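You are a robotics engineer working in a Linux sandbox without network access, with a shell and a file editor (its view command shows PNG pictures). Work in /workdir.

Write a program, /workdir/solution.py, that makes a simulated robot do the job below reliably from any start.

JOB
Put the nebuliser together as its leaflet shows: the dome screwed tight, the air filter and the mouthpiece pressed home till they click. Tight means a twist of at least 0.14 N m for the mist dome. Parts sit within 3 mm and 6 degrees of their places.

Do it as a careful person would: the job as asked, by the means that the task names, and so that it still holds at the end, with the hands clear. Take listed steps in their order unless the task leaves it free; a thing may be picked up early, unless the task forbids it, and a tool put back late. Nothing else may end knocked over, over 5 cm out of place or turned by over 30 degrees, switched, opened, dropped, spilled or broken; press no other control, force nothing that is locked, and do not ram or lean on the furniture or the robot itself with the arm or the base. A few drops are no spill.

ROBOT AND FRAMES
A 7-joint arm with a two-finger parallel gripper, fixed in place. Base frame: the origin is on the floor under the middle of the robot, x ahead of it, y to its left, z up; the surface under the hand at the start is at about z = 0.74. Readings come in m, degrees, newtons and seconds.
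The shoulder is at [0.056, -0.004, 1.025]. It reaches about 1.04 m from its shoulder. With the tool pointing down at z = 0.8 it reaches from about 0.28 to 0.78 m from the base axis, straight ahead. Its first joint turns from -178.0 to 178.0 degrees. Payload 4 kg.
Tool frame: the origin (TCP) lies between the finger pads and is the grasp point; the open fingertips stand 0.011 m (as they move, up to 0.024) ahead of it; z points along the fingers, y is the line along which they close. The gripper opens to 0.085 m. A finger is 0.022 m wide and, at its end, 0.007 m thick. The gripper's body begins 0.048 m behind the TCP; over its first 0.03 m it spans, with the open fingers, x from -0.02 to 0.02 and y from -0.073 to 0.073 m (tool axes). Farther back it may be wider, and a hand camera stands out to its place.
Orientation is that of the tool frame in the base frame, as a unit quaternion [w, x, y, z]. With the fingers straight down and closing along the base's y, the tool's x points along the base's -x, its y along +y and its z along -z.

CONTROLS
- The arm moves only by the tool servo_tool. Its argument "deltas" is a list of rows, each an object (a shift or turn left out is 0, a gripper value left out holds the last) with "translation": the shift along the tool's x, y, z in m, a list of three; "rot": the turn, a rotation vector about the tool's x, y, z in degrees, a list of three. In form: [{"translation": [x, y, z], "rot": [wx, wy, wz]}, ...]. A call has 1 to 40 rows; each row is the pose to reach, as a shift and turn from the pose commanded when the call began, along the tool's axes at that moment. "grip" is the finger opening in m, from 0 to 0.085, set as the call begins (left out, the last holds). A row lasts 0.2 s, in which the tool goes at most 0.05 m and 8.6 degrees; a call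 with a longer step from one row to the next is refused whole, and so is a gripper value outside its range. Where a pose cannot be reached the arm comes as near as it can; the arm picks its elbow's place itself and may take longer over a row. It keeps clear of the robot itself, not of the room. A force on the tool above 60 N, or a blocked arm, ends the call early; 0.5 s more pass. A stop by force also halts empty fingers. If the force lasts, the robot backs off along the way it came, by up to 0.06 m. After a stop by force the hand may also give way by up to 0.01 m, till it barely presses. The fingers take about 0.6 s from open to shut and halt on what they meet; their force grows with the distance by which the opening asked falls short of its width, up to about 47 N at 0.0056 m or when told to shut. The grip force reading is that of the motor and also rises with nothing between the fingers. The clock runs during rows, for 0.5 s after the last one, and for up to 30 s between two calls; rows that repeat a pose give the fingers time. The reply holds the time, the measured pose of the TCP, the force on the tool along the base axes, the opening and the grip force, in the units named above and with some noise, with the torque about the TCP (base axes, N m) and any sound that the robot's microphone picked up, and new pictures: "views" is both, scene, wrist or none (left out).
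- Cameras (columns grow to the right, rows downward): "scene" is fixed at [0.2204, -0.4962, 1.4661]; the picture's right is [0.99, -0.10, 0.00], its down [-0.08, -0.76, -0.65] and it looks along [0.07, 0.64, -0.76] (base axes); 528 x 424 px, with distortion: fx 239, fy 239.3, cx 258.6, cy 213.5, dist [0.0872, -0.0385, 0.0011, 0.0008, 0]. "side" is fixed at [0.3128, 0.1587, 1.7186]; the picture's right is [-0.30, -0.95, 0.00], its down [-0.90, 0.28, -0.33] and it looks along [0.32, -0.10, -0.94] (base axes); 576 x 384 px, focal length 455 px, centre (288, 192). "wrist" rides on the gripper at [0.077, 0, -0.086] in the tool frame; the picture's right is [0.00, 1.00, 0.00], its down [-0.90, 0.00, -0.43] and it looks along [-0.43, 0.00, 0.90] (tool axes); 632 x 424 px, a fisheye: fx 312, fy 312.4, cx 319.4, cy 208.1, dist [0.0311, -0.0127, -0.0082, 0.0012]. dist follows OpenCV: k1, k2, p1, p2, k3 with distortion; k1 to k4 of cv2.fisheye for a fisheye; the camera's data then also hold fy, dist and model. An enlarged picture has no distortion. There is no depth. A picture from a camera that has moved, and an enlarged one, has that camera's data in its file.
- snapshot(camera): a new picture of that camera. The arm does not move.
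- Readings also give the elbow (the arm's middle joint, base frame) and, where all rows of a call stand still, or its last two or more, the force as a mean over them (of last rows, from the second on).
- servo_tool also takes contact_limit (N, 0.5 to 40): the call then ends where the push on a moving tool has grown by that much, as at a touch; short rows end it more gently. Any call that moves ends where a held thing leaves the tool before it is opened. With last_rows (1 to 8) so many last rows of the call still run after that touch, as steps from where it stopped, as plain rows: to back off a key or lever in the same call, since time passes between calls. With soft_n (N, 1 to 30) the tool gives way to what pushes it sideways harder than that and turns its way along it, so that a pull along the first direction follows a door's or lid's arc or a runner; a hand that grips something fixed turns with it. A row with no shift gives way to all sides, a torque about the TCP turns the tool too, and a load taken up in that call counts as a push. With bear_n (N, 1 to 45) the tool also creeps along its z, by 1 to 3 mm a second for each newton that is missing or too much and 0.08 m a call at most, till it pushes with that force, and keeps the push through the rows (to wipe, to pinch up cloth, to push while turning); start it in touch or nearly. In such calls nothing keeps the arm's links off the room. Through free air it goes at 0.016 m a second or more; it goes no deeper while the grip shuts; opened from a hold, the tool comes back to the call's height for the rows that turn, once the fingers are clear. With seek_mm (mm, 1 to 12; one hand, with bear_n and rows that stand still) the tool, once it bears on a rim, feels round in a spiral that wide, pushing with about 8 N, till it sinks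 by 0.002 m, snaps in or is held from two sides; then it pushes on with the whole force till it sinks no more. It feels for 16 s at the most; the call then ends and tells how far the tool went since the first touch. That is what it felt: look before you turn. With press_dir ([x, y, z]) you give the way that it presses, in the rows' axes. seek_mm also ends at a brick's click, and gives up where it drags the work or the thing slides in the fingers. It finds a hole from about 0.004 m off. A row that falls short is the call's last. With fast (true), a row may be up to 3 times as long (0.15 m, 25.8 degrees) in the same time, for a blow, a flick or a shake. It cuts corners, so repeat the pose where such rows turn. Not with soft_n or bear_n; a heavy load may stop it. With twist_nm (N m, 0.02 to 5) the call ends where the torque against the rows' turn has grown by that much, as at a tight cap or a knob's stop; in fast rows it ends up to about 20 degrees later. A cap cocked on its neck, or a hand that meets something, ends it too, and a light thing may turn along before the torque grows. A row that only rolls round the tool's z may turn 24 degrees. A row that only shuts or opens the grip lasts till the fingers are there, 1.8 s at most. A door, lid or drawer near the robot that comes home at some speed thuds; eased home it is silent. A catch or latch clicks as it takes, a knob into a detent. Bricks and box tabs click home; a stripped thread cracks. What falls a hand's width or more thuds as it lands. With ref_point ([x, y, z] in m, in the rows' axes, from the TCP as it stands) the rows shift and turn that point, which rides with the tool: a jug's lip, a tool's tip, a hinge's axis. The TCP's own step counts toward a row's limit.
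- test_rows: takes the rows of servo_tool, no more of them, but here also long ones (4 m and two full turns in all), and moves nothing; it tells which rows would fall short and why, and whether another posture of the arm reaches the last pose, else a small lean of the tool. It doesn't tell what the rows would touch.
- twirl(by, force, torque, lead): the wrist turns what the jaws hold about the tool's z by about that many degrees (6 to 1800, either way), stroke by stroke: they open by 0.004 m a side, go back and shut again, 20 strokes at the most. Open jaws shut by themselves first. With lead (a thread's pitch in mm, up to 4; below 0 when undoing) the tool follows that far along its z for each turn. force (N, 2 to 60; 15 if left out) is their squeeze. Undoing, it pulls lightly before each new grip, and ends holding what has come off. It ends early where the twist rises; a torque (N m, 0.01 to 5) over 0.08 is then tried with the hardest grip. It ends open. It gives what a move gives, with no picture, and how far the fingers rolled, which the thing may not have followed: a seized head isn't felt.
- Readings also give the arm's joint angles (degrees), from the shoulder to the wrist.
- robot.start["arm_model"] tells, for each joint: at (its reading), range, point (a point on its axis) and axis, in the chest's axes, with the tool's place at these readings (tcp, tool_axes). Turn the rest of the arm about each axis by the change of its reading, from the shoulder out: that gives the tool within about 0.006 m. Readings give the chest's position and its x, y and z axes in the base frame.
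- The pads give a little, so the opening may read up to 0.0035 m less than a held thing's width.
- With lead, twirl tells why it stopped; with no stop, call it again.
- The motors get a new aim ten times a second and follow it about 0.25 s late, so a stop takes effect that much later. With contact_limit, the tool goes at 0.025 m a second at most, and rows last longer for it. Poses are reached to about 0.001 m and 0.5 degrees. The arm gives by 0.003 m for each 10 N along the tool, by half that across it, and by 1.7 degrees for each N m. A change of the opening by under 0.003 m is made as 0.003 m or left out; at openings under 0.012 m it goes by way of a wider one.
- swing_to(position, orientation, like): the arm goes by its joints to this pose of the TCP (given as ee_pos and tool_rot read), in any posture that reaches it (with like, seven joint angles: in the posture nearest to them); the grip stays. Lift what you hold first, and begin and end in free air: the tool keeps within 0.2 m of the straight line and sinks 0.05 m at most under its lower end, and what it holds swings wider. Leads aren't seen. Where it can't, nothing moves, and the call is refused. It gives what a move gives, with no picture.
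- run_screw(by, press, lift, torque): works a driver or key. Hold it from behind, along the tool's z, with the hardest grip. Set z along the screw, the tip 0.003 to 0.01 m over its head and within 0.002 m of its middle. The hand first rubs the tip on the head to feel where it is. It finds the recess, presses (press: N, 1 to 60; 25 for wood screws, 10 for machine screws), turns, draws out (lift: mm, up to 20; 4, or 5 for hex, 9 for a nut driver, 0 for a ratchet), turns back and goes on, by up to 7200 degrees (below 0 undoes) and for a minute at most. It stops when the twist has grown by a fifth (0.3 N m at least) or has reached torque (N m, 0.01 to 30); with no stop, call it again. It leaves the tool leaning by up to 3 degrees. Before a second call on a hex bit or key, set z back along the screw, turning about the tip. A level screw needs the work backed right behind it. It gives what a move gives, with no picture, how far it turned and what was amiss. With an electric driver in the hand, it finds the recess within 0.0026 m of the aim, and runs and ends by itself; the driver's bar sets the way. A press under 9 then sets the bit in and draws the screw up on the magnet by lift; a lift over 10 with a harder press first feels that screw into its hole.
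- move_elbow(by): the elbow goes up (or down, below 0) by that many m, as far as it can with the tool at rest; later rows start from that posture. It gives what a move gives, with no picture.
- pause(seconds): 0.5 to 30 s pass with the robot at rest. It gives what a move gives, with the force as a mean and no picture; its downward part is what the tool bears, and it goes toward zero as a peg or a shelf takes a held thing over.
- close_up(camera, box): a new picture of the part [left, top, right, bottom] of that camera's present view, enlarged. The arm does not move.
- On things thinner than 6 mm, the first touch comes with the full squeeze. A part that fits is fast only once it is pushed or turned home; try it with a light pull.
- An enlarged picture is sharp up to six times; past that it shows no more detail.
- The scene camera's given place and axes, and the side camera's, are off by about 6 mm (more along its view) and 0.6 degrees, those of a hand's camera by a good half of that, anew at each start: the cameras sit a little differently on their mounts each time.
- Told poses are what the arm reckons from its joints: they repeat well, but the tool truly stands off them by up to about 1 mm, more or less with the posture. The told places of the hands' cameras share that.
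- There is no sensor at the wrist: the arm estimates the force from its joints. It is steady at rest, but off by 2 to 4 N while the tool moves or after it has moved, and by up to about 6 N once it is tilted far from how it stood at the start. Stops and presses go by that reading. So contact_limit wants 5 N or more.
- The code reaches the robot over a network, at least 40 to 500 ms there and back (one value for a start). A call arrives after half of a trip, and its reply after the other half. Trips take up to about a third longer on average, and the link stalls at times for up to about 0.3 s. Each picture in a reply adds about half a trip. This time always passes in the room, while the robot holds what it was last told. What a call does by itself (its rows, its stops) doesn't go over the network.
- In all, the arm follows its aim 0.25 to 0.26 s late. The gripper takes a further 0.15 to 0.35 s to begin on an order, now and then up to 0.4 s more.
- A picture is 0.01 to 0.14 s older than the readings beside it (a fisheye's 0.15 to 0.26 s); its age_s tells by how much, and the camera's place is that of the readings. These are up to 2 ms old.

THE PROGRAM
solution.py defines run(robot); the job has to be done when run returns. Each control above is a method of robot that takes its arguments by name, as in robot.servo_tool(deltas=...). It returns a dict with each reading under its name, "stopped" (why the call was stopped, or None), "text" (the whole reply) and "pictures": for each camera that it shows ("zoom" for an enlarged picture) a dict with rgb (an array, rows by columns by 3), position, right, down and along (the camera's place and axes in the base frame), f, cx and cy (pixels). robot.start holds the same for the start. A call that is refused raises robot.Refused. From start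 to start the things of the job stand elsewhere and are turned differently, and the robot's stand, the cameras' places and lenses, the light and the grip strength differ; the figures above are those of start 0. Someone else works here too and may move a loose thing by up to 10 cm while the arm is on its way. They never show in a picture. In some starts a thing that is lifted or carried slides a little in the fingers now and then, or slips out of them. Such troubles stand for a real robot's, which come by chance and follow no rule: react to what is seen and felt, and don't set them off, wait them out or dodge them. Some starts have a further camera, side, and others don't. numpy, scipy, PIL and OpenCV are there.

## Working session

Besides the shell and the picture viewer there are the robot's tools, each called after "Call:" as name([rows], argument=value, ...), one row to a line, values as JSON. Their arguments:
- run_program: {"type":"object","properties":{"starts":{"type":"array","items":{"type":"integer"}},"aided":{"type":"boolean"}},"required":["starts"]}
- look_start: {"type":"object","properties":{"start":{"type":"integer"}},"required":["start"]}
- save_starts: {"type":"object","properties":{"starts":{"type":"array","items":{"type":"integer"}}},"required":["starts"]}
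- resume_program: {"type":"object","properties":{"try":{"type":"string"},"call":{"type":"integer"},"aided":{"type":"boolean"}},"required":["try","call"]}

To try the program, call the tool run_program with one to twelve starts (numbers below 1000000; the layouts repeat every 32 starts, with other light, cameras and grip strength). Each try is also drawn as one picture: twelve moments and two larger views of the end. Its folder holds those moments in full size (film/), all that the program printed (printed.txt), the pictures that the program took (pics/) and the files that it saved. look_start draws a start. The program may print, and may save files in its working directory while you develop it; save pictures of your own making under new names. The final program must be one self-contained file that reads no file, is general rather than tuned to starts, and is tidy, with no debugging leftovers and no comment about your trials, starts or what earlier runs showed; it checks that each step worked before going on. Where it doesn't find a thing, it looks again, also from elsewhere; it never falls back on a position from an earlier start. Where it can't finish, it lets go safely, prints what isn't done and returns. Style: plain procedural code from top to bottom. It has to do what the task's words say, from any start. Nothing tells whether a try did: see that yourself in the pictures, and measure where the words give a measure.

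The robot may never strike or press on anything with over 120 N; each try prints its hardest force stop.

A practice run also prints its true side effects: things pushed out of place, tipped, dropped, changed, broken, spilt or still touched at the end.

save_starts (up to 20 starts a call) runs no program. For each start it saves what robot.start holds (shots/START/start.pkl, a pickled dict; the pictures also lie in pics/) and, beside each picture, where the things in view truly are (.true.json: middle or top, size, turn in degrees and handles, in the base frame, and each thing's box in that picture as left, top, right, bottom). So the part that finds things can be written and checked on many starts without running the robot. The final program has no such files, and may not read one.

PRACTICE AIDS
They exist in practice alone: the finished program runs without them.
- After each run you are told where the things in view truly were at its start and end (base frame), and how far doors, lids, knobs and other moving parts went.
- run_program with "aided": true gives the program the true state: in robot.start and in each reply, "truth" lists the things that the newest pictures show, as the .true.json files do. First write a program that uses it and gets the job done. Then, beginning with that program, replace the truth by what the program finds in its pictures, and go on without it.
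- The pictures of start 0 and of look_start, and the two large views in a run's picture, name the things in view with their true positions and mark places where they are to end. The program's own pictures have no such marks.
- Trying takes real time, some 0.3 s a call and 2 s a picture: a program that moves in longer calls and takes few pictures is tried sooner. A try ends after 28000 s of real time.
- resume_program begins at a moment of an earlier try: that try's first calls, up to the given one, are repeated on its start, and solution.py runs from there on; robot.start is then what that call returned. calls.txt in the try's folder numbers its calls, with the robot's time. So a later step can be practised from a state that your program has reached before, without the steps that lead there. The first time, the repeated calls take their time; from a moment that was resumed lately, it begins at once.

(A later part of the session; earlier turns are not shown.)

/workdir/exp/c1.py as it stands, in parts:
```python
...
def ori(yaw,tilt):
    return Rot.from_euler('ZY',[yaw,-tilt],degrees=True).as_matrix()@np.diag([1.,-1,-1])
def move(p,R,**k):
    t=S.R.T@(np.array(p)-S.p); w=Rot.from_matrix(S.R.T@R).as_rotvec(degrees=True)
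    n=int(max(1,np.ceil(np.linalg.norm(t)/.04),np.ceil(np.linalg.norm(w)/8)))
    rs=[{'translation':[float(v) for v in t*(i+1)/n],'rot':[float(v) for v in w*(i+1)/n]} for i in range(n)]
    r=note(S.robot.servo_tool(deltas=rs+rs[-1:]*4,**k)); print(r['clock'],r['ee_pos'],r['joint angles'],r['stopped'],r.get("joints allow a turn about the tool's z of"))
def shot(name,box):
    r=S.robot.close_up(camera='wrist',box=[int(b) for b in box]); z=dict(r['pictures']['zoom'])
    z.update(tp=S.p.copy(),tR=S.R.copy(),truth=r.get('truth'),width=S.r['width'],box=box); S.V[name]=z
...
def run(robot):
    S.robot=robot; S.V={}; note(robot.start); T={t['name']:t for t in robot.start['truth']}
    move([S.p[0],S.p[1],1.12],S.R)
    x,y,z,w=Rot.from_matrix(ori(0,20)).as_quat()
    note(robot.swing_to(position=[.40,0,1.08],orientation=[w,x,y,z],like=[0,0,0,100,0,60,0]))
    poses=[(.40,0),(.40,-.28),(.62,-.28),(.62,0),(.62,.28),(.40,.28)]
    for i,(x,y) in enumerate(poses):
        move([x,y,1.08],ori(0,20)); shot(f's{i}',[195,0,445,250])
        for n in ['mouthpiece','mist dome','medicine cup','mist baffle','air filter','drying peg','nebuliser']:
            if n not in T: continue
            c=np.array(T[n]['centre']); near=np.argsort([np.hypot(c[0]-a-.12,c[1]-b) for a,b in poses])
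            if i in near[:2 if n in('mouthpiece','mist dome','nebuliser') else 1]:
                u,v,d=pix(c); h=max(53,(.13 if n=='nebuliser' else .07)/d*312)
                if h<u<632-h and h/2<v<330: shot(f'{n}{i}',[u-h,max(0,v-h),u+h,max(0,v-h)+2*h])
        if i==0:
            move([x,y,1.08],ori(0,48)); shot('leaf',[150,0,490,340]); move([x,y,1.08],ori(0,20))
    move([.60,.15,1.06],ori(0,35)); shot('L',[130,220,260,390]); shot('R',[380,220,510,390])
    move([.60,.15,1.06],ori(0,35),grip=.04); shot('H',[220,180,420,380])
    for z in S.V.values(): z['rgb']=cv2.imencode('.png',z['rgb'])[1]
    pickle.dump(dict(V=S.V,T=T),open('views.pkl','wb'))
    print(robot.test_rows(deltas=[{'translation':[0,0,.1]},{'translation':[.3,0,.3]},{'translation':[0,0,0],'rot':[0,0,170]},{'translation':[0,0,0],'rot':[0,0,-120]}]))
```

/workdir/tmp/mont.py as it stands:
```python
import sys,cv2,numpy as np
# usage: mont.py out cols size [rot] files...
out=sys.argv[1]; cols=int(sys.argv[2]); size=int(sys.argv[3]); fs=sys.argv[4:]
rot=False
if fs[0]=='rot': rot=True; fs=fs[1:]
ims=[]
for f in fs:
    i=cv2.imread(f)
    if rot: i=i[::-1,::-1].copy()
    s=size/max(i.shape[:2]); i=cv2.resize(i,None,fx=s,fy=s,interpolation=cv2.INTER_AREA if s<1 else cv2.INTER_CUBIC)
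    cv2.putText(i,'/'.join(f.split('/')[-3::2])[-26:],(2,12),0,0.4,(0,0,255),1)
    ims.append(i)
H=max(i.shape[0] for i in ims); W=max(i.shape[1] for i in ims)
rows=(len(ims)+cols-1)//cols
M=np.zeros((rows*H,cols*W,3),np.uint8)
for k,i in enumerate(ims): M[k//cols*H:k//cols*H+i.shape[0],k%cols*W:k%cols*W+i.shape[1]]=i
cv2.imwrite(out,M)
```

Call:
run_program(starts=[0,3], aided=true)

```text
start 0: the program ran to its end; ended at 40 s after 32 calls; force stops 0; side effects: none; picture: runs/016_start0/film.png
truly, at the start (base frame, m): nebuliser middle [0.716, -0.053, 0.781], turned 94.0 degrees; medicine cup middle [0.678, 0.336, 0.76], turned 165.0 degrees; mist baffle middle [0.766, 0.23, 0.754], turned -80.0 degrees; air filter middle [0.6, 0.28, 0.754], turned -18.0 degrees; mist dome middle [0.542, 0.062, 0.769], turned 134.0 degrees; mouthpiece middle [0.623, -0.236, 0.752], turned 157.0 degrees; drying peg middle [0.565, -0.18, 0.752], turned -90.0 degrees
truly, at the end (base frame, m): nebuliser middle [0.716, -0.053, 0.781], turned 94.0 degrees; medicine cup middle [0.678, 0.336, 0.76], turned 165.0 degrees; mist baffle middle [0.766, 0.23, 0.754], turned -80.0 degrees; air filter middle [0.6, 0.28, 0.754], turned -18.0 degrees; mist dome middle [0.542, 0.062, 0.769], turned 134.0 degrees; mouthpiece middle [0.623, -0.236, 0.752], turned 157.0 degrees; blue lead middle [0.697, 0.424, 0.743]; nebuliser leaflet middle [0.936, -0.032, 0.873], turned -94.0 degrees; blue plug middle [0.803, 0.399, 0.746], turned -90.0 degrees
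2.2, 137.6, -8.6, 20.2, 9.8] None [70.0, -250.0]
16.6 [0.3999, -0.0, 1.0801] [-9.3, -9.9, -7.4, 112.3, -2.0, 57.5, 2.7] None [180.0, -180.0]
19.7 [0.3995, -0.2797, 1.0783] [-28.4, 8.0, 25.7, 96.0, -21.5, 66.1, 60.5] None [240.0, -120.0]
23.1 [0.6204, -0.28, 1.0793] [-21.0, 32.1, 21.2, 61.2, -24.3, 73.5, 41.6] None [230.0, -150.0]
26.6 [0.6197, -0.0002, 1.0797] [14.6, 20.4, 22.0, 79.6, -10.5, 61.8, 8.2] None [220.0, -180.0]
30.4 [0.6197, 0.2796, 1.0793] [42.5, 31.9, 21.6, 61.6, -3.0, 70.2, -25.2] None [170.0, -220.0]
33.8 [0.4001, 0.279, 1.0797] [66.5, 7.9, 19.2, 95.6, 13.8, 64.1, -52.4] None [130.0, -230.0]
37.0 [0.6003, 0.1506, 1.0595] [43.8, 14.6, 27.4, 98.9, 7.2, 35.0, -23.9] None [210.0, -220.0]
39.1 [0.5997, 0.1505, 1.06] [43.5, 14.4, 27.1, 99.1, 7.0, 34.9, -23.1] None [210.0, -220.0]
{'stopped': None, 'text': 'would fall short: row 2, 3 (row 2: joint 4 at its end (1 is at the shoulder); short by 0.091 m and 0.0 degrees; another posture of the arm reaches the last pose)', 'would fall short': 'row 2, 3 (row 2: joint 4 at its end (1 is at the shoulder); short by 0.091 m and 0.0 degrees; another posture of the arm reaches the last pose)', 'truth': [{'name': 'nebuliser', 'centre': [0.716, -0.053, 0.781], 'size': [0.19, 0.13, 0.082], 'yaw': 94.0, 'tilt': 0, 'foot_top_z': [0.74, 0.822]}, {'name': 'medicine cup', 'centre': [0.678, 0.336, 0.76], 'size': [0.05, 0.05, 0.04], 'yaw': 165.0, 'tilt': 0, 'foot_top_z': [0.74, 0.78]}, {'name': 'mist baffle', 'centre': [0.766, 0.23, 0.754], 'size': [0.044, 0.044, 0.028], 'yaw': -80.0, 'tilt': 0, 'foot_top_z': [0.74, 0.768]}, {'name': 'air filter', 'centre': [0.6, 0.28, 0.754], 'size': [0.027, 0.027, 0.028], 'yaw': -18.0, 'tilt': 0, 'foot_top_z': [0.74, 0.768]}, {'name': 'mist dome', 'centre': [0.542, 0.062, 0.769], 'size': [0.059, 0.059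, 0.082], 'yaw': 134.0, 'tilt': 90, 'foot_top_z': [0.739, 0.799]}, {'name': 'mouthpiece', 'centre': [0.623, -0.236, 0.752], 'size': [0.026, 0.042, 0.061], 'yaw': 157.0, 'tilt': 95, 'foot_top_z': [0.735, 0.77]}, {'name': 'blue lead', 'centre': [0.697, 0.424, 0.743], 'corners': [[0.779, 0.451, 0.746], [0.634, 0.442, 0.742], [0.636, 0.403, 0.742], [0.779, 0.399, 0.746]], 'top_z': 0.746}, {'name': 'nebuliser leaflet', 'centre': [0.936, -0.032, 0.873], 'size': [0.42, 0.193, 0.265], 'yaw': -94.0, 'tilt': 0, 'foot_top_z': [0.74, 1.005]}, {'name': 'blue plug', 'centre': [0.803, 0.399, 0.746], 'size': [0.012, 0.012, 0.052], 'yaw': -90.0, 'tilt': 90, 'foot_top_z': [0.74, 0.752]}], 'pictures': {}}

start 3: the program ran to its end; ended at 39 s after 30 calls; force stops 0; side effects: none; picture: runs/016_start3/film.png
truly, at the start (base frame, m): nebuliser middle [0.637, -0.067, 0.781], turned -44.0 degrees; medicine cup middle [0.626, 0.224, 0.76], turned -74.0 degrees; mist baffle middle [0.716, 0.127, 0.754], turned -30.0 degrees; air filter middle [0.639, 0.106, 0.754], turned -18.0 degrees; mist dome middle [0.682, -0.338, 0.769], turned -53.0 degrees; mouthpiece middle [0.687, -0.3, 0.752], turned -114.0 degrees; drying peg middle [0.565, -0.28, 0.752], turned -90.0 degrees
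truly, at the end (base frame, m): nebuliser middle [0.637, -0.067, 0.781], turned -44.0 degrees; medicine cup middle [0.626, 0.224, 0.76], turned -74.0 degrees; mist baffle middle [0.716, 0.127, 0.754], turned -30.0 degrees; air filter middle [0.639, 0.106, 0.754], turned -18.0 degrees; mist dome middle [0.682, -0.338, 0.769], turned -53.0 degrees; mouthpiece middle [0.687, -0.3, 0.752], turned -114.0 degrees; blue lead middle [0.697, 0.324, 0.743]; blue plug middle [0.803, 0.299, 0.746], turned -90.0 degrees; yellow plug middle [0.698, 0.391, 0.746], turned -90.0 degrees; yellow lead middle [0.592, 0.417, 0.743]; blue plug middle [0.803, 0.351, 0.746], turned -90.0 degrees; yellow plug middle [0.698, 0.443, 0.746], turned -90.0 degrees
2.2, 21.6, 61.0, -2.8, 70.6, -25.4] None [170.0, -220.0]
33.4 [0.3999, 0.2798, 1.0807] [66.1, 7.8, 18.9, 95.4, 13.5, 64.1, -52.3] None [130.0, -230.0]
36.5 [0.6002, 0.1501, 1.059] [43.8, 14.6, 27.4, 99.1, 7.3, 34.9, -24.0] None [210.0, -220.0]
38.6 [0.6003, 0.1502, 1.0601] [43.8, 14.5, 27.4, 99.0, 7.3, 35.1, -24.0] None [210.0, -220.0]
{'stopped': None, 'text': 'would fall short: row 2, 3 (row 2: joint 4 at its end (1 is at the shoulder); short by 0.092 m and 0.0 degrees; another posture of the arm reaches the last pose)', 'would fall short': 'row 2, 3 (row 2: joint 4 at its end (1 is at the shoulder); short by 0.092 m and 0.0 degrees; another posture of the arm reaches the last pose)', 'truth': [{'name': 'nebuliser', 'centre': [0.637, -0.067, 0.781], 'size': [0.19, 0.13, 0.082], 'yaw': -44.0, 'tilt': 0, 'foot_top_z': [0.74, 0.822]}, {'name': 'medicine cup', 'centre': [0.626, 0.224, 0.76], 'size': [0.05, 0.05, 0.04], 'yaw': -74.0, 'tilt': 0, 'foot_top_z': [0.74, 0.78]}, {'name': 'mist baffle', 'centre': [0.716, 0.127, 0.754], 'size': [0.044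, 0.044, 0.028], 'yaw': -30.0, 'tilt': 0, 'foot_top_z': [0.74, 0.768]}, {'name': 'air filter', 'centre': [0.639, 0.106, 0.754], 'size': [0.027, 0.027, 0.028], 'yaw': -18.0, 'tilt': 0, 'foot_top_z': [0.74, 0.768]}, {'name': 'mist dome', 'centre': [0.682, -0.338, 0.769], 'size': [0.059, 0.059, 0.082], 'yaw': -53.0, 'tilt': 90, 'foot_top_z': [0.734, 0.803]}, {'name': 'mouthpiece', 'centre': [0.687, -0.3, 0.752], 'size': [0.026, 0.042, 0.061], 'yaw': -114.0, 'tilt': 95, 'foot_top_z': [0.735, 0.77]}, {'name': 'blue lead', 'centre': [0.697, 0.324, 0.743], 'corners': [[0.779, 0.351, 0.746], [0.634, 0.342, 0.742], [0.636, 0.303, 0.742], [0.779, 0.299, 0.746]], 'top_z': 0.746}, {'name': 'blue plug', 'centre': [0.803, 0.299, 0.746], 'size': [0.012, 0.012, 0.052], 'yaw': -90.0, 'tilt': 90, 'foot_top_z': [0.74, 0.752]}, {'name': 'yellow plug', 'centre': [0.698, 0.391, 0.746], 'size': [0.012, 0.012, 0.052], 'yaw': -90.0, 'tilt': 90, 'foot_top_z': [0.74, 0.752]}, {'name': 'yellow lead', 'centre': [0.592, 0.417, 0.743], 'corners': [[0.674, 0.443, 0.746], [0.527, 0.435, 0.742], [0.529, 0.4, 0.742], [0.674, 0.391, 0.746]], 'top_z': 0.746}, {'name': 'blue plug', 'centre': [0.803, 0.351, 0.746], 'size': [0.012, 0.012, 0.052], 'yaw': -90.0, 'tilt': 90, 'foot_top_z': [0.74, 0.752]}, {'name': 'yellow plug', 'centre': [0.698, 0.443, 0.746], 'size': [0.012, 0.012, 0.052], 'yaw': -90.0, 'tilt': 90, 'foot_top_z': [0.74, 0.752]}], 'pictures': {}}
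```

```bash
cd /workdir; python3 tmp/mont.py tmp/m.png 6 316 runs/016_start0/pics/*zoom.png runs/016_start3/pics/*zoom.png
```

```text
(no output)
```

View /workdir/tmp/m.png

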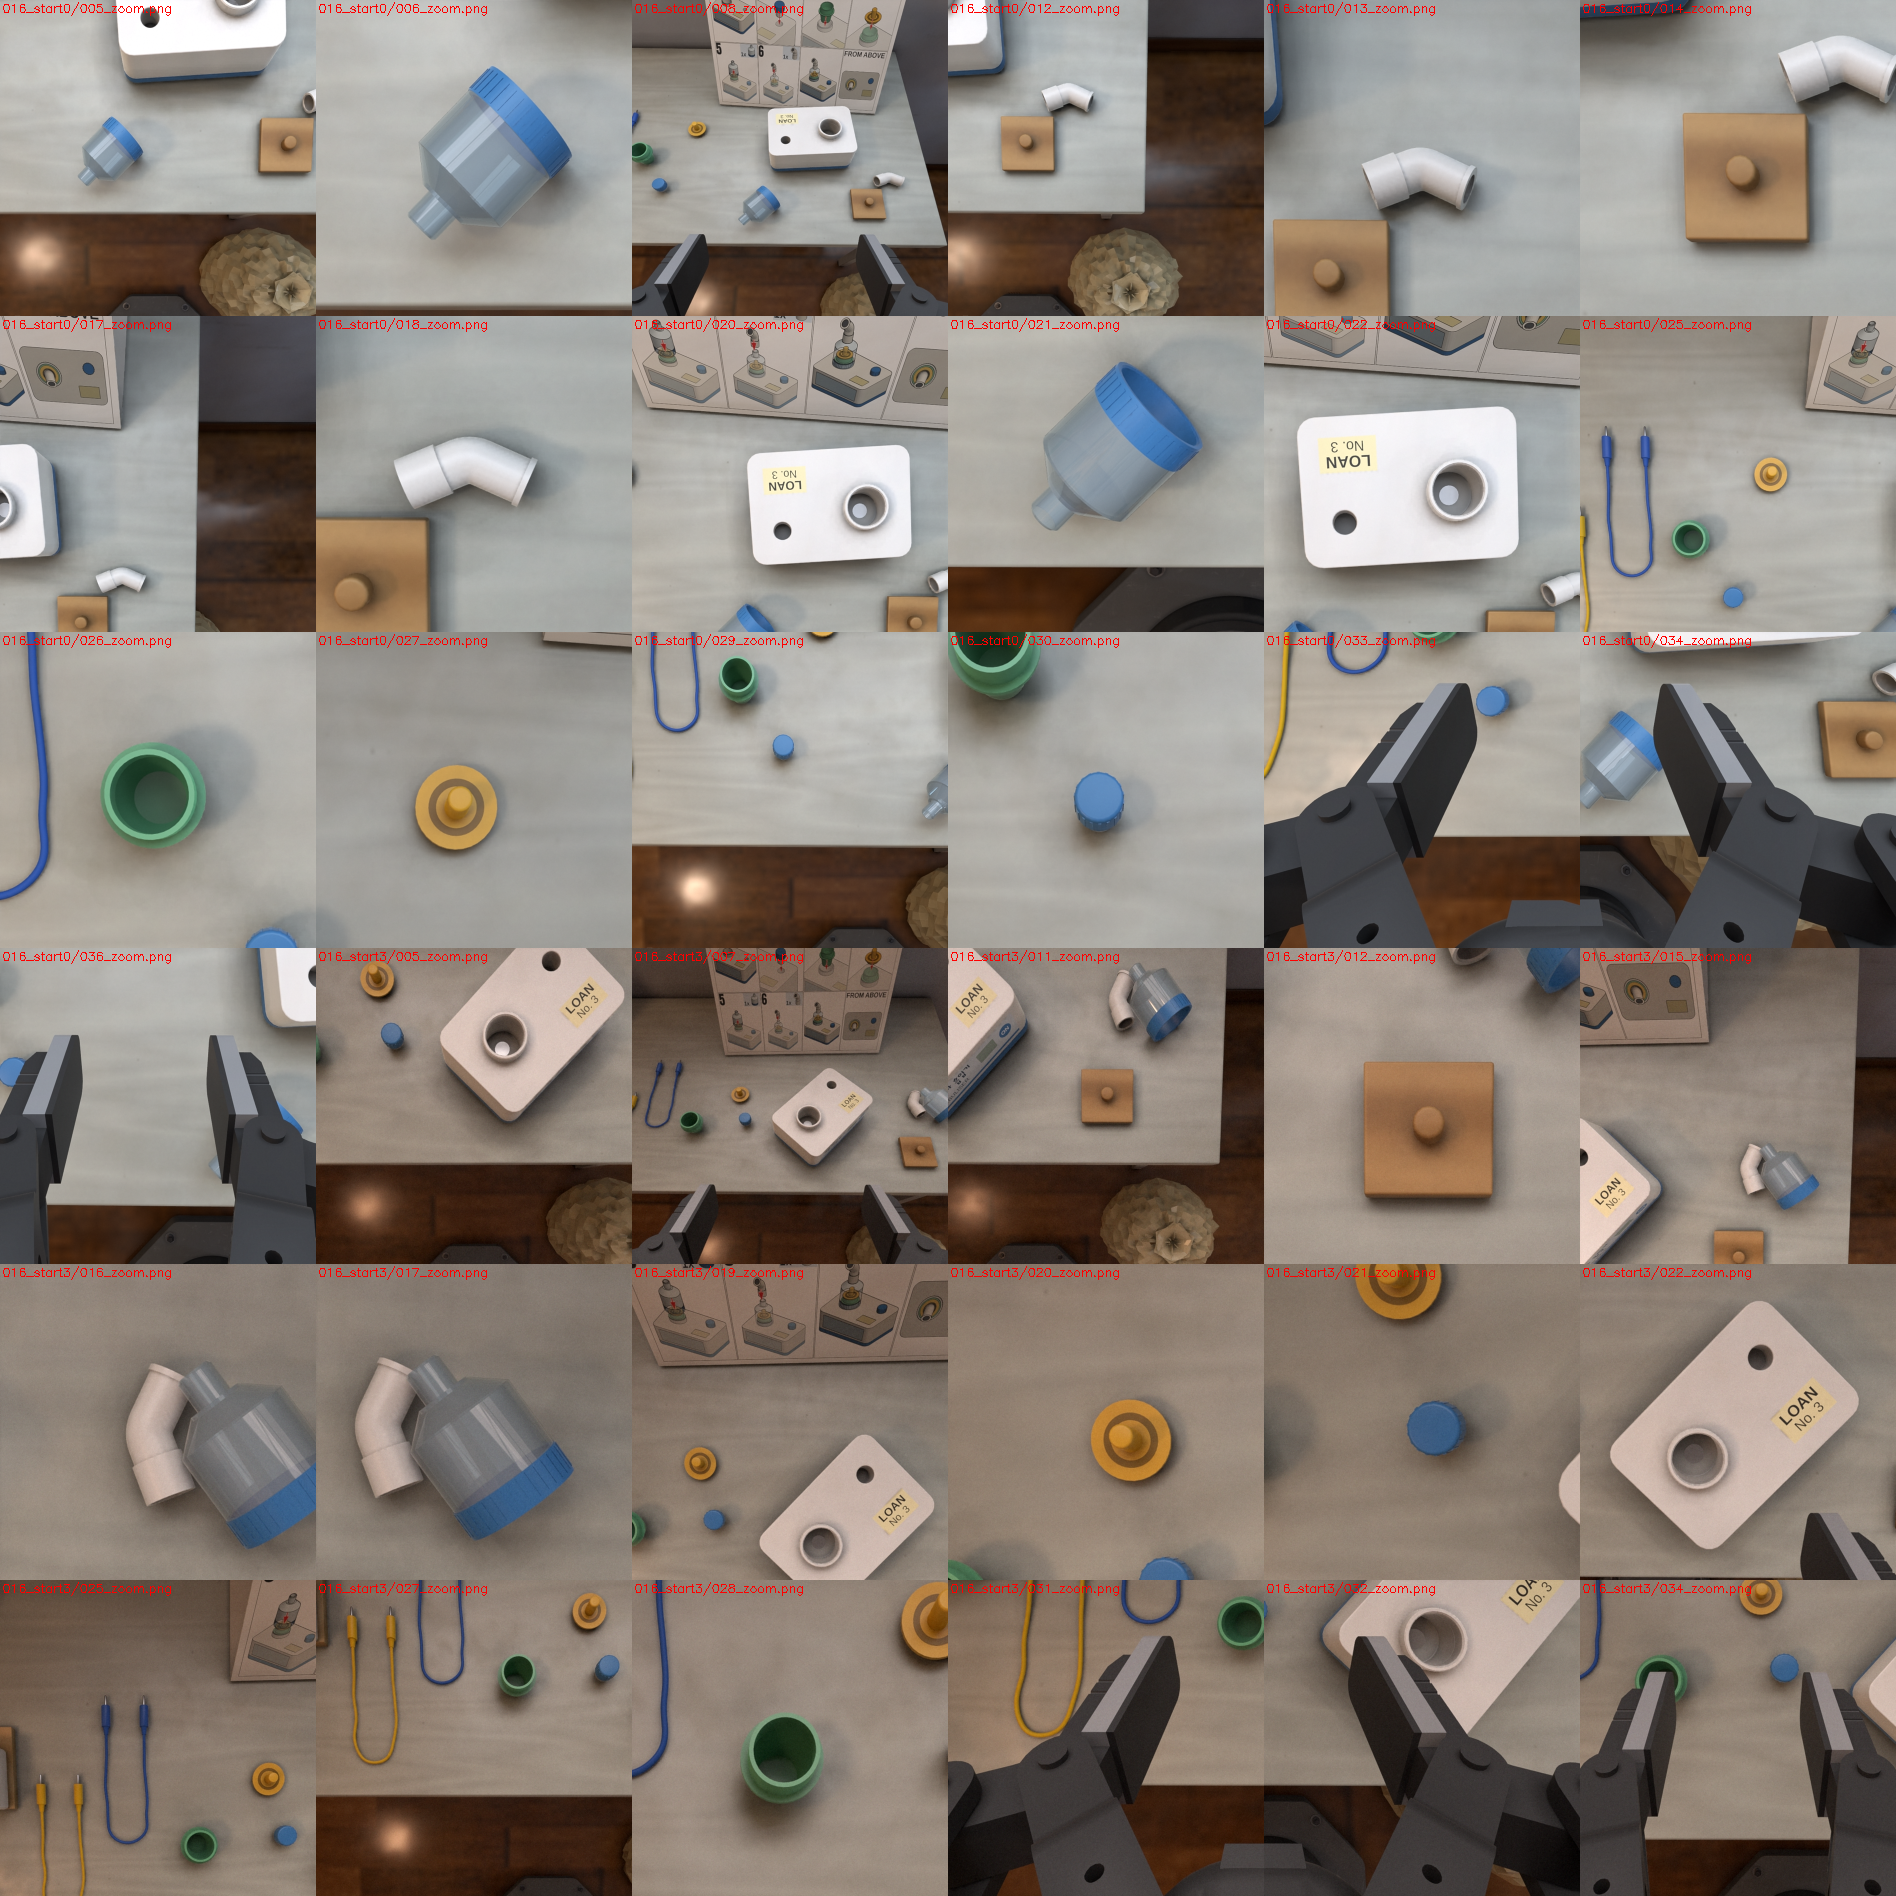

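```bash
cd /workdir; python3 - <<'EOF'
s=open('exp/c1.py').read()
s=s.replace("; print(r['clock'],r['ee_pos'],r['joint angles'],r['stopped'],r.get(\"joints allow a turn about the tool's z of\"))","")
s=s[:s.index("    print(robot.test_rows")]
s=s.replace("[(.40,0),(.40,-.28),(.62,-.28),(.62,0),(.62,.28),(.40,.28)]","[(.43,0),(.43,-.28),(.63,-.28),(.63,0),(.63,.28),(.43,.28)]").replace("position=[.40,0,1.08]","position=[.43,0,1.08]")
s=s.replace("move([x,y,1.08],ori(0,48)); shot('leaf',[150,0,490,340])","move([x,y,1.08],ori(0,62)); shot('leaf',[150,0,490,340])")
s=s.replace("move([.60,.15,1.06],ori(0,35))","move([.66,.15,1.06],ori(0,38))").replace("move([.60,.15,1.06],ori(0,35),grip","move([.66,.15,1.06],ori(0,38),grip")
open('exp/c1.py','w').write(s)
EOF
cp exp/c1.py solution.py
```

```text
(no output)
```

Call:
run_program(starts=[0,1,2,3,4,5,6,7,8,9,10,11], aided=true)

```text
start 0: the program ran to its end; ended at 41 s after 31 calls; force stops 0; side effects: none; picture: runs/017_start0/film.png
truly, at the start (base frame, m): nebuliser middle [0.716, -0.053, 0.781], turned 94.0 degrees; medicine cup middle [0.678, 0.336, 0.76], turned 165.0 degrees; mist baffle middle [0.766, 0.23, 0.754], turned -80.0 degrees; air filter middle [0.6, 0.28, 0.754], turned -18.0 degrees; mist dome middle [0.542, 0.062, 0.769], turned 134.0 degrees; mouthpiece middle [0.623, -0.236, 0.752], turned 157.0 degrees; drying peg middle [0.565, -0.18, 0.752], turned -90.0 degrees
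truly, at the end (base frame, m): nebuliser middle [0.716, -0.053, 0.781], turned 94.0 degrees; medicine cup middle [0.678, 0.336, 0.76], turned 165.0 degrees; mist baffle middle [0.766, 0.23, 0.754], turned -80.0 degrees; air filter middle [0.6, 0.28, 0.754], turned -18.0 degrees; mist dome middle [0.542, 0.062, 0.769], turned 134.0 degrees; mouthpiece middle [0.623, -0.236, 0.752], turned 157.0 degrees; nebuliser leaflet middle [0.936, -0.032, 0.873], turned -94.0 degrees; blue lead middle [0.697, 0.424, 0.743]; blue plug middle [0.803, 0.399, 0.746], turned -90.0 degrees

start 1: the program ran to its end; ended at 37 s after 31 calls; force stops 0; side effects: none; picture: runs/017_start1/film.png
truly, at the start (base frame, m): nebuliser middle [0.645, -0.11, 0.781], turned -90.0 degrees; medicine cup middle [0.727, 0.157, 0.76], turned -65.0 degrees; mist baffle middle [0.564, 0.33, 0.754], turned -63.0 degrees; air filter middle [0.531, -0.048, 0.754], turned -124.0 degrees; mist dome middle [0.698, -0.276, 0.769], turned 121.0 degrees; mouthpiece middle [0.731, -0.135, 0.752], turned 146.0 degrees; drying peg middle [0.565, -0.28, 0.752], turned -90.0 degrees
truly, at the end (base frame, m): nebuliser middle [0.645, -0.11, 0.781], turned -90.0 degrees; medicine cup middle [0.727, 0.157, 0.76], turned -65.0 degrees; mist baffle middle [0.564, 0.33, 0.754], turned -63.0 degrees; air filter middle [0.531, -0.048, 0.754], turned -124.0 degrees; mist dome middle [0.698, -0.276, 0.769], turned 121.0 degrees; mouthpiece middle [0.731, -0.135, 0.752], turned 146.0 degrees; blue lead middle [0.697, 0.324, 0.743]; nebuliser leaflet middle [0.931, 0.029, 0.873], turned -91.0 degrees; blue plug middle [0.803, 0.299, 0.746], turned -90.0 degrees; yellow plug middle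 [0.698, 0.391, 0.746], turned -90.0 degrees; blue plug middle [0.803, 0.351, 0.746], turned -90.0 degrees; yellow lead middle [0.592, 0.417, 0.743]; yellow plug middle [0.698, 0.443, 0.746], turned -90.0 degrees

start 2: the program ran to its end; ended at 42 s after 31 calls; force stops 0; side effects: none; picture: runs/017_start2/film.png
truly, at the start (base frame, m): nebuliser middle [0.535, -0.097, 0.781], turned -87.0 degrees; medicine cup middle [0.651, 0.1, 0.76], turned -170.0 degrees; mist baffle middle [0.508, 0.222, 0.754], turned 4.0 degrees; air filter middle [0.658, 0.011, 0.754], turned -152.0 degrees; mist dome middle [0.639, -0.296, 0.769], turned 48.0 degrees; mouthpiece middle [0.464, -0.361, 0.752], turned -157.0 degrees; nebuliser leaflet middle [0.832, -0.025, 0.873], turned -93.0 degrees
truly, at the end (base frame, m): nebuliser middle [0.535, -0.097, 0.781], turned -87.0 degrees; medicine cup middle [0.651, 0.1, 0.76], turned -170.0 degrees; mist baffle middle [0.508, 0.222, 0.754], turned 4.0 degrees; air filter middle [0.658, 0.011, 0.754], turned -152.0 degrees; mist dome middle [0.639, -0.296, 0.769], turned 48.0 degrees; mouthpiece middle [0.464, -0.361, 0.752], turned -157.0 degrees; nebuliser leaflet middle [0.832, -0.025, 0.873], turned -93.0 degrees; blue plug middle [0.703, 0.299, 0.746], turned -90.0 degrees; blue lead middle [0.597, 0.324, 0.743]; blue plug middle [0.703, 0.351, 0.746], turned -90.0 degrees; yellow plug middle [0.598, 0.391, 0.746], turned -90.0 degrees; yellow plug middle [0.598, 0.443, 0.746], turned -90.0 degrees; yellow lead middle [0.492, 0.417, 0.743]

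start 3: the program ran to its end; ended at 39 s after 32 calls; force stops 0; side effects: none; picture: runs/017_start3/film.png
truly, at the start (base frame, m): nebuliser middle [0.637, -0.067, 0.781], turned -44.0 degrees; medicine cup middle [0.626, 0.224, 0.76], turned -74.0 degrees; mist baffle middle [0.716, 0.127, 0.754], turned -30.0 degrees; air filter middle [0.639, 0.106, 0.754], turned -18.0 degrees; mist dome middle [0.682, -0.338, 0.769], turned -53.0 degrees; mouthpiece middle [0.687, -0.3, 0.752], turned -114.0 degrees; drying peg middle [0.565, -0.28, 0.752], turned -90.0 degrees
truly, at the end (base frame, m): nebuliser middle [0.637, -0.067, 0.781], turned -44.0 degrees; medicine cup middle [0.626, 0.224, 0.76], turned -74.0 degrees; mist baffle middle [0.716, 0.127, 0.754], turned -30.0 degrees; air filter middle [0.639, 0.106, 0.754], turned -18.0 degrees; mist dome middle [0.682, -0.338, 0.769], turned -53.0 degrees; mouthpiece middle [0.687, -0.3, 0.752], turned -114.0 degrees; blue lead middle [0.697, 0.324, 0.743]; blue plug middle [0.803, 0.299, 0.746], turned -90.0 degrees; yellow plug middle [0.698, 0.391, 0.746], turned -90.0 degrees; blue plug middle [0.803, 0.351, 0.746], turned -90.0 degrees; nebuliser leaflet middle [0.948, -0.026, 0.873], turned -89.0 degrees; yellow lead middle [0.592, 0.417, 0.743]; yellow plug middle [0.698, 0.443, 0.746], turned -90.0 degrees

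start 4: the program ran to its end; ended at 38 s after 30 calls; force stops 0; side effects: none; picture: runs/017_start4/film.png
truly, at the start (base frame, m): nebuliser middle [0.586, -0.004, 0.781], turned 92.0 degrees; medicine cup middle [0.711, 0.134, 0.76], turned 126.0 degrees; mist baffle middle [0.593, 0.312, 0.754], turned -66.0 degrees; air filter middle [0.74, 0.014, 0.754], turned 105.0 degrees; mist dome middle [0.718, -0.216, 0.769], turned -12.0 degrees; mouthpiece middle [0.498, 0.103, 0.752], turned -112.0 degrees
truly, at the end (base frame, m): nebuliser middle [0.586, -0.004, 0.781], turned 92.0 degrees; medicine cup middle [0.711, 0.134, 0.76], turned 126.0 degrees; mist baffle middle [0.593, 0.312, 0.754], turned -66.0 degrees; air filter middle [0.74, 0.014, 0.754], turned 105.0 degrees; mist dome middle [0.718, -0.216, 0.769], turned -12.0 degrees; mouthpiece middle [0.498, 0.103, 0.752], turned -112.0 degrees; nebuliser leaflet middle [0.895, 0.023, 0.873], turned -92.0 degrees; blue plug middle [0.753, 0.399, 0.746], turned -90.0 degrees; blue lead middle [0.647, 0.424, 0.743]; blue plug middle [0.753, 0.451, 0.746], turned -90.0 degrees

start 5: the program ran to its end; ended at 38 s after 32 calls; force stops 0; side effects: none; picture: runs/017_start5/film.png
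truly, at the start (base frame, m): nebuliser middle [0.536, -0.036, 0.781], turned 161.0 degrees; medicine cup middle [0.565, 0.135, 0.76], turned 30.0 degrees; mist baffle middle [0.564, 0.295, 0.754], turned -1.0 degrees; air filter middle [0.649, 0.274, 0.754], turned 150.0 degrees; mist dome middle [0.645, -0.287, 0.769], turned -24.0 degrees; mouthpiece middle [0.66, -0.228, 0.752], turned -99.0 degrees; drying peg middle [0.465, -0.23, 0.752], turned -90.0 degrees
truly, at the end (base frame, m): nebuliser middle [0.536, -0.036, 0.781], turned 161.0 degrees; medicine cup middle [0.565, 0.135, 0.76], turned 30.0 degrees; mist baffle middle [0.564, 0.295, 0.754], turned -1.0 degrees; air filter middle [0.649, 0.274, 0.754], turned 150.0 degrees; mist dome middle [0.645, -0.287, 0.769], turned -24.0 degrees; mouthpiece middle [0.66, -0.228, 0.752], turned -99.0 degrees; nebuliser leaflet middle [0.792, 0.007, 0.873], turned -90.0 degrees; blue plug middle [0.703, 0.349, 0.746], turned -90.0 degrees; blue lead middle [0.597, 0.374, 0.743]; blue plug middle [0.703, 0.401, 0.746], turned -90.0 degrees; yellow plug middle [0.598, 0.441, 0.746], turned -90.0 degrees

start 6: the program ran to its end; ended at 35 s after 30 calls; force stops 0; side effects: none; picture: runs/017_start6/film.png
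truly, at the start (base frame, m): nebuliser middle [0.681, -0.043, 0.781], turned -100.0 degrees; medicine cup middle [0.535, 0.094, 0.76], turned -133.0 degrees; mist baffle middle [0.631, 0.297, 0.754], turned 4.0 degrees; air filter middle [0.615, 0.123, 0.754], turned 53.0 degrees; mist dome middle [0.673, -0.228, 0.769], turned 11.0 degrees; mouthpiece middle [0.618, -0.29, 0.752], turned 105.0 degrees; yellow lead middle [0.592, 0.467, 0.743]
truly, at the end (base frame, m): nebuliser middle [0.681, -0.043, 0.781], turned -100.0 degrees; medicine cup middle [0.535, 0.094, 0.76], turned -133.0 degrees; mist baffle middle [0.631, 0.297, 0.754], turned 4.0 degrees; air filter middle [0.615, 0.123, 0.754], turned 53.0 degrees; mist dome middle [0.673, -0.228, 0.769], turned 11.0 degrees; mouthpiece middle [0.618, -0.29, 0.752], turned 105.0 degrees; blue lead middle [0.697, 0.374, 0.743]; blue plug middle [0.803, 0.349, 0.746], turned -90.0 degrees; nebuliser leaflet middle [0.914, -0.068, 0.873], turned -96.0 degrees; blue plug middle [0.803, 0.401, 0.746], turned -90.0 degrees; yellow plug middle [0.698, 0.441, 0.746], turned -90.0 degrees

start 7: the program ran to its end; ended at 42 s after 31 calls; force stops 0; side effects: none; picture: runs/017_start7/film.png
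truly, at the start (base frame, m): nebuliser middle [0.565, -0.095, 0.781], turned 85.0 degrees; medicine cup middle [0.524, 0.313, 0.76], turned 166.0 degrees; mist baffle middle [0.677, 0.107, 0.754], turned 15.0 degrees; air filter middle [0.458, -0.197, 0.754], turned -72.0 degrees; mist dome middle [0.717, -0.021, 0.769], turned -30.0 degrees; mouthpiece middle [0.546, -0.394, 0.752], turned -101.0 degrees; drying peg middle [0.515, -0.28, 0.752], turned -90.0 degrees
truly, at the end (base frame, m): nebuliser middle [0.565, -0.095, 0.781], turned 85.0 degrees; medicine cup middle [0.524, 0.313, 0.76], turned 166.0 degrees; mist baffle middle [0.677, 0.107, 0.754], turned 15.0 degrees; air filter middle [0.458, -0.197, 0.754], turned -72.0 degrees; mist dome middle [0.717, -0.021, 0.769], turned -30.0 degrees; mouthpiece middle [0.546, -0.394, 0.752], turned -101.0 degrees; blue plug middle [0.753, 0.299, 0.746], turned -90.0 degrees; blue lead middle [0.647, 0.324, 0.743]; blue plug middle [0.753, 0.351, 0.746], turned -90.0 degrees; yellow plug middle [0.648, 0.391, 0.746], turned -90.0 degrees; nebuliser leaflet middle [0.916, -0.09, 0.873], turned -90.0 degrees; yellow plug middle [0.648, 0.443, 0.746], turned -90.0 degrees; yellow lead middle [0.542, 0.417, 0.743]

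start 8: the program ran to its end; ended at 39 s after 30 calls; force stops 0; side effects: none; picture: runs/017_start8/film.png
truly, at the start (base frame, m): nebuliser middle [0.583, -0.108, 0.781], turned 165.0 degrees; medicine cup middle [0.683, 0.082, 0.76], turned -70.0 degrees; mist baffle middle [0.605, 0.076, 0.754], turned 35.0 degrees; air filter middle [0.488, 0.064, 0.754], turned 93.0 degrees; mist dome middle [0.714, -0.323, 0.769], turned 15.0 degrees; mouthpiece middle [0.512, -0.21, 0.752], turned 99.0 degrees
truly, at the end (base frame, m): nebuliser middle [0.583, -0.108, 0.781], turned 165.0 degrees; medicine cup middle [0.683, 0.082, 0.76], turned -70.0 degrees; mist baffle middle [0.605, 0.076, 0.754], turned 35.0 degrees; air filter middle [0.488, 0.064, 0.754], turned 93.0 degrees; mist dome middle [0.714, -0.323, 0.769], turned 15.0 degrees; mouthpiece middle [0.512, -0.21, 0.752], turned 99.0 degrees; blue lead middle [0.647, 0.274, 0.743]; blue plug middle [0.753, 0.249, 0.746], turned -90.0 degrees; blue plug middle [0.753, 0.301, 0.746], turned -90.0 degrees; yellow plug middle [0.648, 0.341, 0.746], turned -90.0 degrees; nebuliser leaflet middle [0.884, -0.046, 0.873], turned -91.0 degrees; yellow plug middle [0.648, 0.393, 0.746], turned -90.0 degrees; yellow lead middle [0.542, 0.367, 0.743]

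start 9: the program ran to its end; ended at 43 s after 30 calls; force stops 0; side effects: none; picture: runs/017_start9/film.png
truly, at the start (base frame, m): nebuliser middle [0.617, 0.006, 0.781], turned 68.0 degrees; medicine cup middle [0.733, 0.261, 0.76], turned -69.0 degrees; mist baffle middle [0.778, 0.142, 0.754], turned -88.0 degrees; air filter middle [0.761, -0.043, 0.754], turned 162.0 degrees; mist dome middle [0.731, -0.255, 0.769], turned 53.0 degrees; mouthpiece middle [0.579, -0.24, 0.754], turned 96.0 degrees; yellow lead middle [0.592, 0.517, 0.743]; blue lead middle [0.697, 0.424, 0.743]; yellow plug middle [0.698, 0.491, 0.746], turned -90.0 degrees
truly, at the end (base frame, m): nebuliser middle [0.617, 0.006, 0.781], turned 68.0 degrees; medicine cup middle [0.733, 0.261, 0.76], turned -69.0 degrees; mist baffle middle [0.778, 0.142, 0.754], turned -88.0 degrees; air filter middle [0.761, -0.043, 0.754], turned 162.0 degrees; mist dome middle [0.731, -0.255, 0.769], turned 53.0 degrees; mouthpiece middle [0.579, -0.24, 0.754], turned 96.0 degrees; nebuliser leaflet middle [0.934, 0.051, 0.873], turned -95.0 degrees; blue lead middle [0.697, 0.424, 0.743]; blue plug middle [0.803, 0.399, 0.746], turned -90.0 degrees

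start 10: the program ran to its end; ended at 37 s after 32 calls; force stops 0; side effects: none; picture: runs/017_start10/film.png
truly, at the start (base frame, m): nebuliser middle [0.584, -0.03, 0.781], turned -20.0 degrees; medicine cup middle [0.547, 0.124, 0.76], turned 79.0 degrees; mist baffle middle [0.688, 0.121, 0.754], turned 118.0 degrees; air filter middle [0.498, 0.204, 0.754], turned -35.0 degrees; mist dome middle [0.63, -0.207, 0.769], turned 102.0 degrees; mouthpiece middle [0.444, -0.341, 0.752], turned 109.0 degrees; drying peg middle [0.515, -0.28, 0.752], turned -90.0 degrees
truly, at the end (base frame, m): nebuliser middle [0.584, -0.03, 0.781], turned -20.0 degrees; medicine cup middle [0.547, 0.124, 0.76], turned 79.0 degrees; mist baffle middle [0.688, 0.121, 0.754], turned 118.0 degrees; air filter middle [0.498, 0.204, 0.754], turned -35.0 degrees; mist dome middle [0.63, -0.207, 0.769], turned 102.0 degrees; mouthpiece middle [0.444, -0.341, 0.752], turned 109.0 degrees; blue plug middle [0.753, 0.299, 0.746], turned -90.0 degrees; blue lead middle [0.647, 0.324, 0.743]; blue plug middle [0.753, 0.351, 0.746], turned -90.0 degrees; nebuliser leaflet middle [0.869, -0.076, 0.873], turned -93.0 degrees; yellow plug middle [0.648, 0.391, 0.746], turned -90.0 degrees; yellow plug middle [0.648, 0.443, 0.746], turned -90.0 degrees; yellow lead middle [0.542, 0.417, 0.743]

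start 11: the program ran to its end; ended at 37 s after 32 calls; force stops 0; side effects: none; picture: runs/017_start11/film.png
truly, at the start (base frame, m): nebuliser middle [0.578, 0.025, 0.781], turned 152.0 degrees; medicine cup middle [0.542, 0.274, 0.76], turned -92.0 degrees; mist baffle middle [0.414, -0.027, 0.754], turned -90.0 degrees; air filter middle [0.412, 0.088, 0.754], turned 66.0 degrees; mist dome middle [0.504, -0.126, 0.769], turned 139.0 degrees; mouthpiece middle [0.642, -0.157, 0.752], turned -101.0 degrees; drying peg middle [0.465, -0.23, 0.752], turned -90.0 degrees; nebuliser leaflet middle [0.821, 0.059, 0.873], turned -92.0 degrees
truly, at the end (base frame, m): nebuliser middle [0.578, 0.025, 0.781], turned 152.0 degrees; medicine cup middle [0.542, 0.274, 0.76], turned -92.0 degrees; mist baffle middle [0.414, -0.027, 0.754], turned -90.0 degrees; air filter middle [0.412, 0.088, 0.754], turned 66.0 degrees; mist dome middle [0.504, -0.126, 0.769], turned 139.0 degrees; mouthpiece middle [0.642, -0.157, 0.752], turned -101.0 degrees; nebuliser leaflet middle [0.821, 0.059, 0.873], turned -92.0 degrees; blue plug middle [0.703, 0.349, 0.746], turned -90.0 degrees; blue lead middle [0.597, 0.374, 0.743]; blue plug middle [0.703, 0.401, 0.746], turned -90.0 degrees; yellow plug middle [0.598, 0.441, 0.746], turned -90.0 degrees
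```

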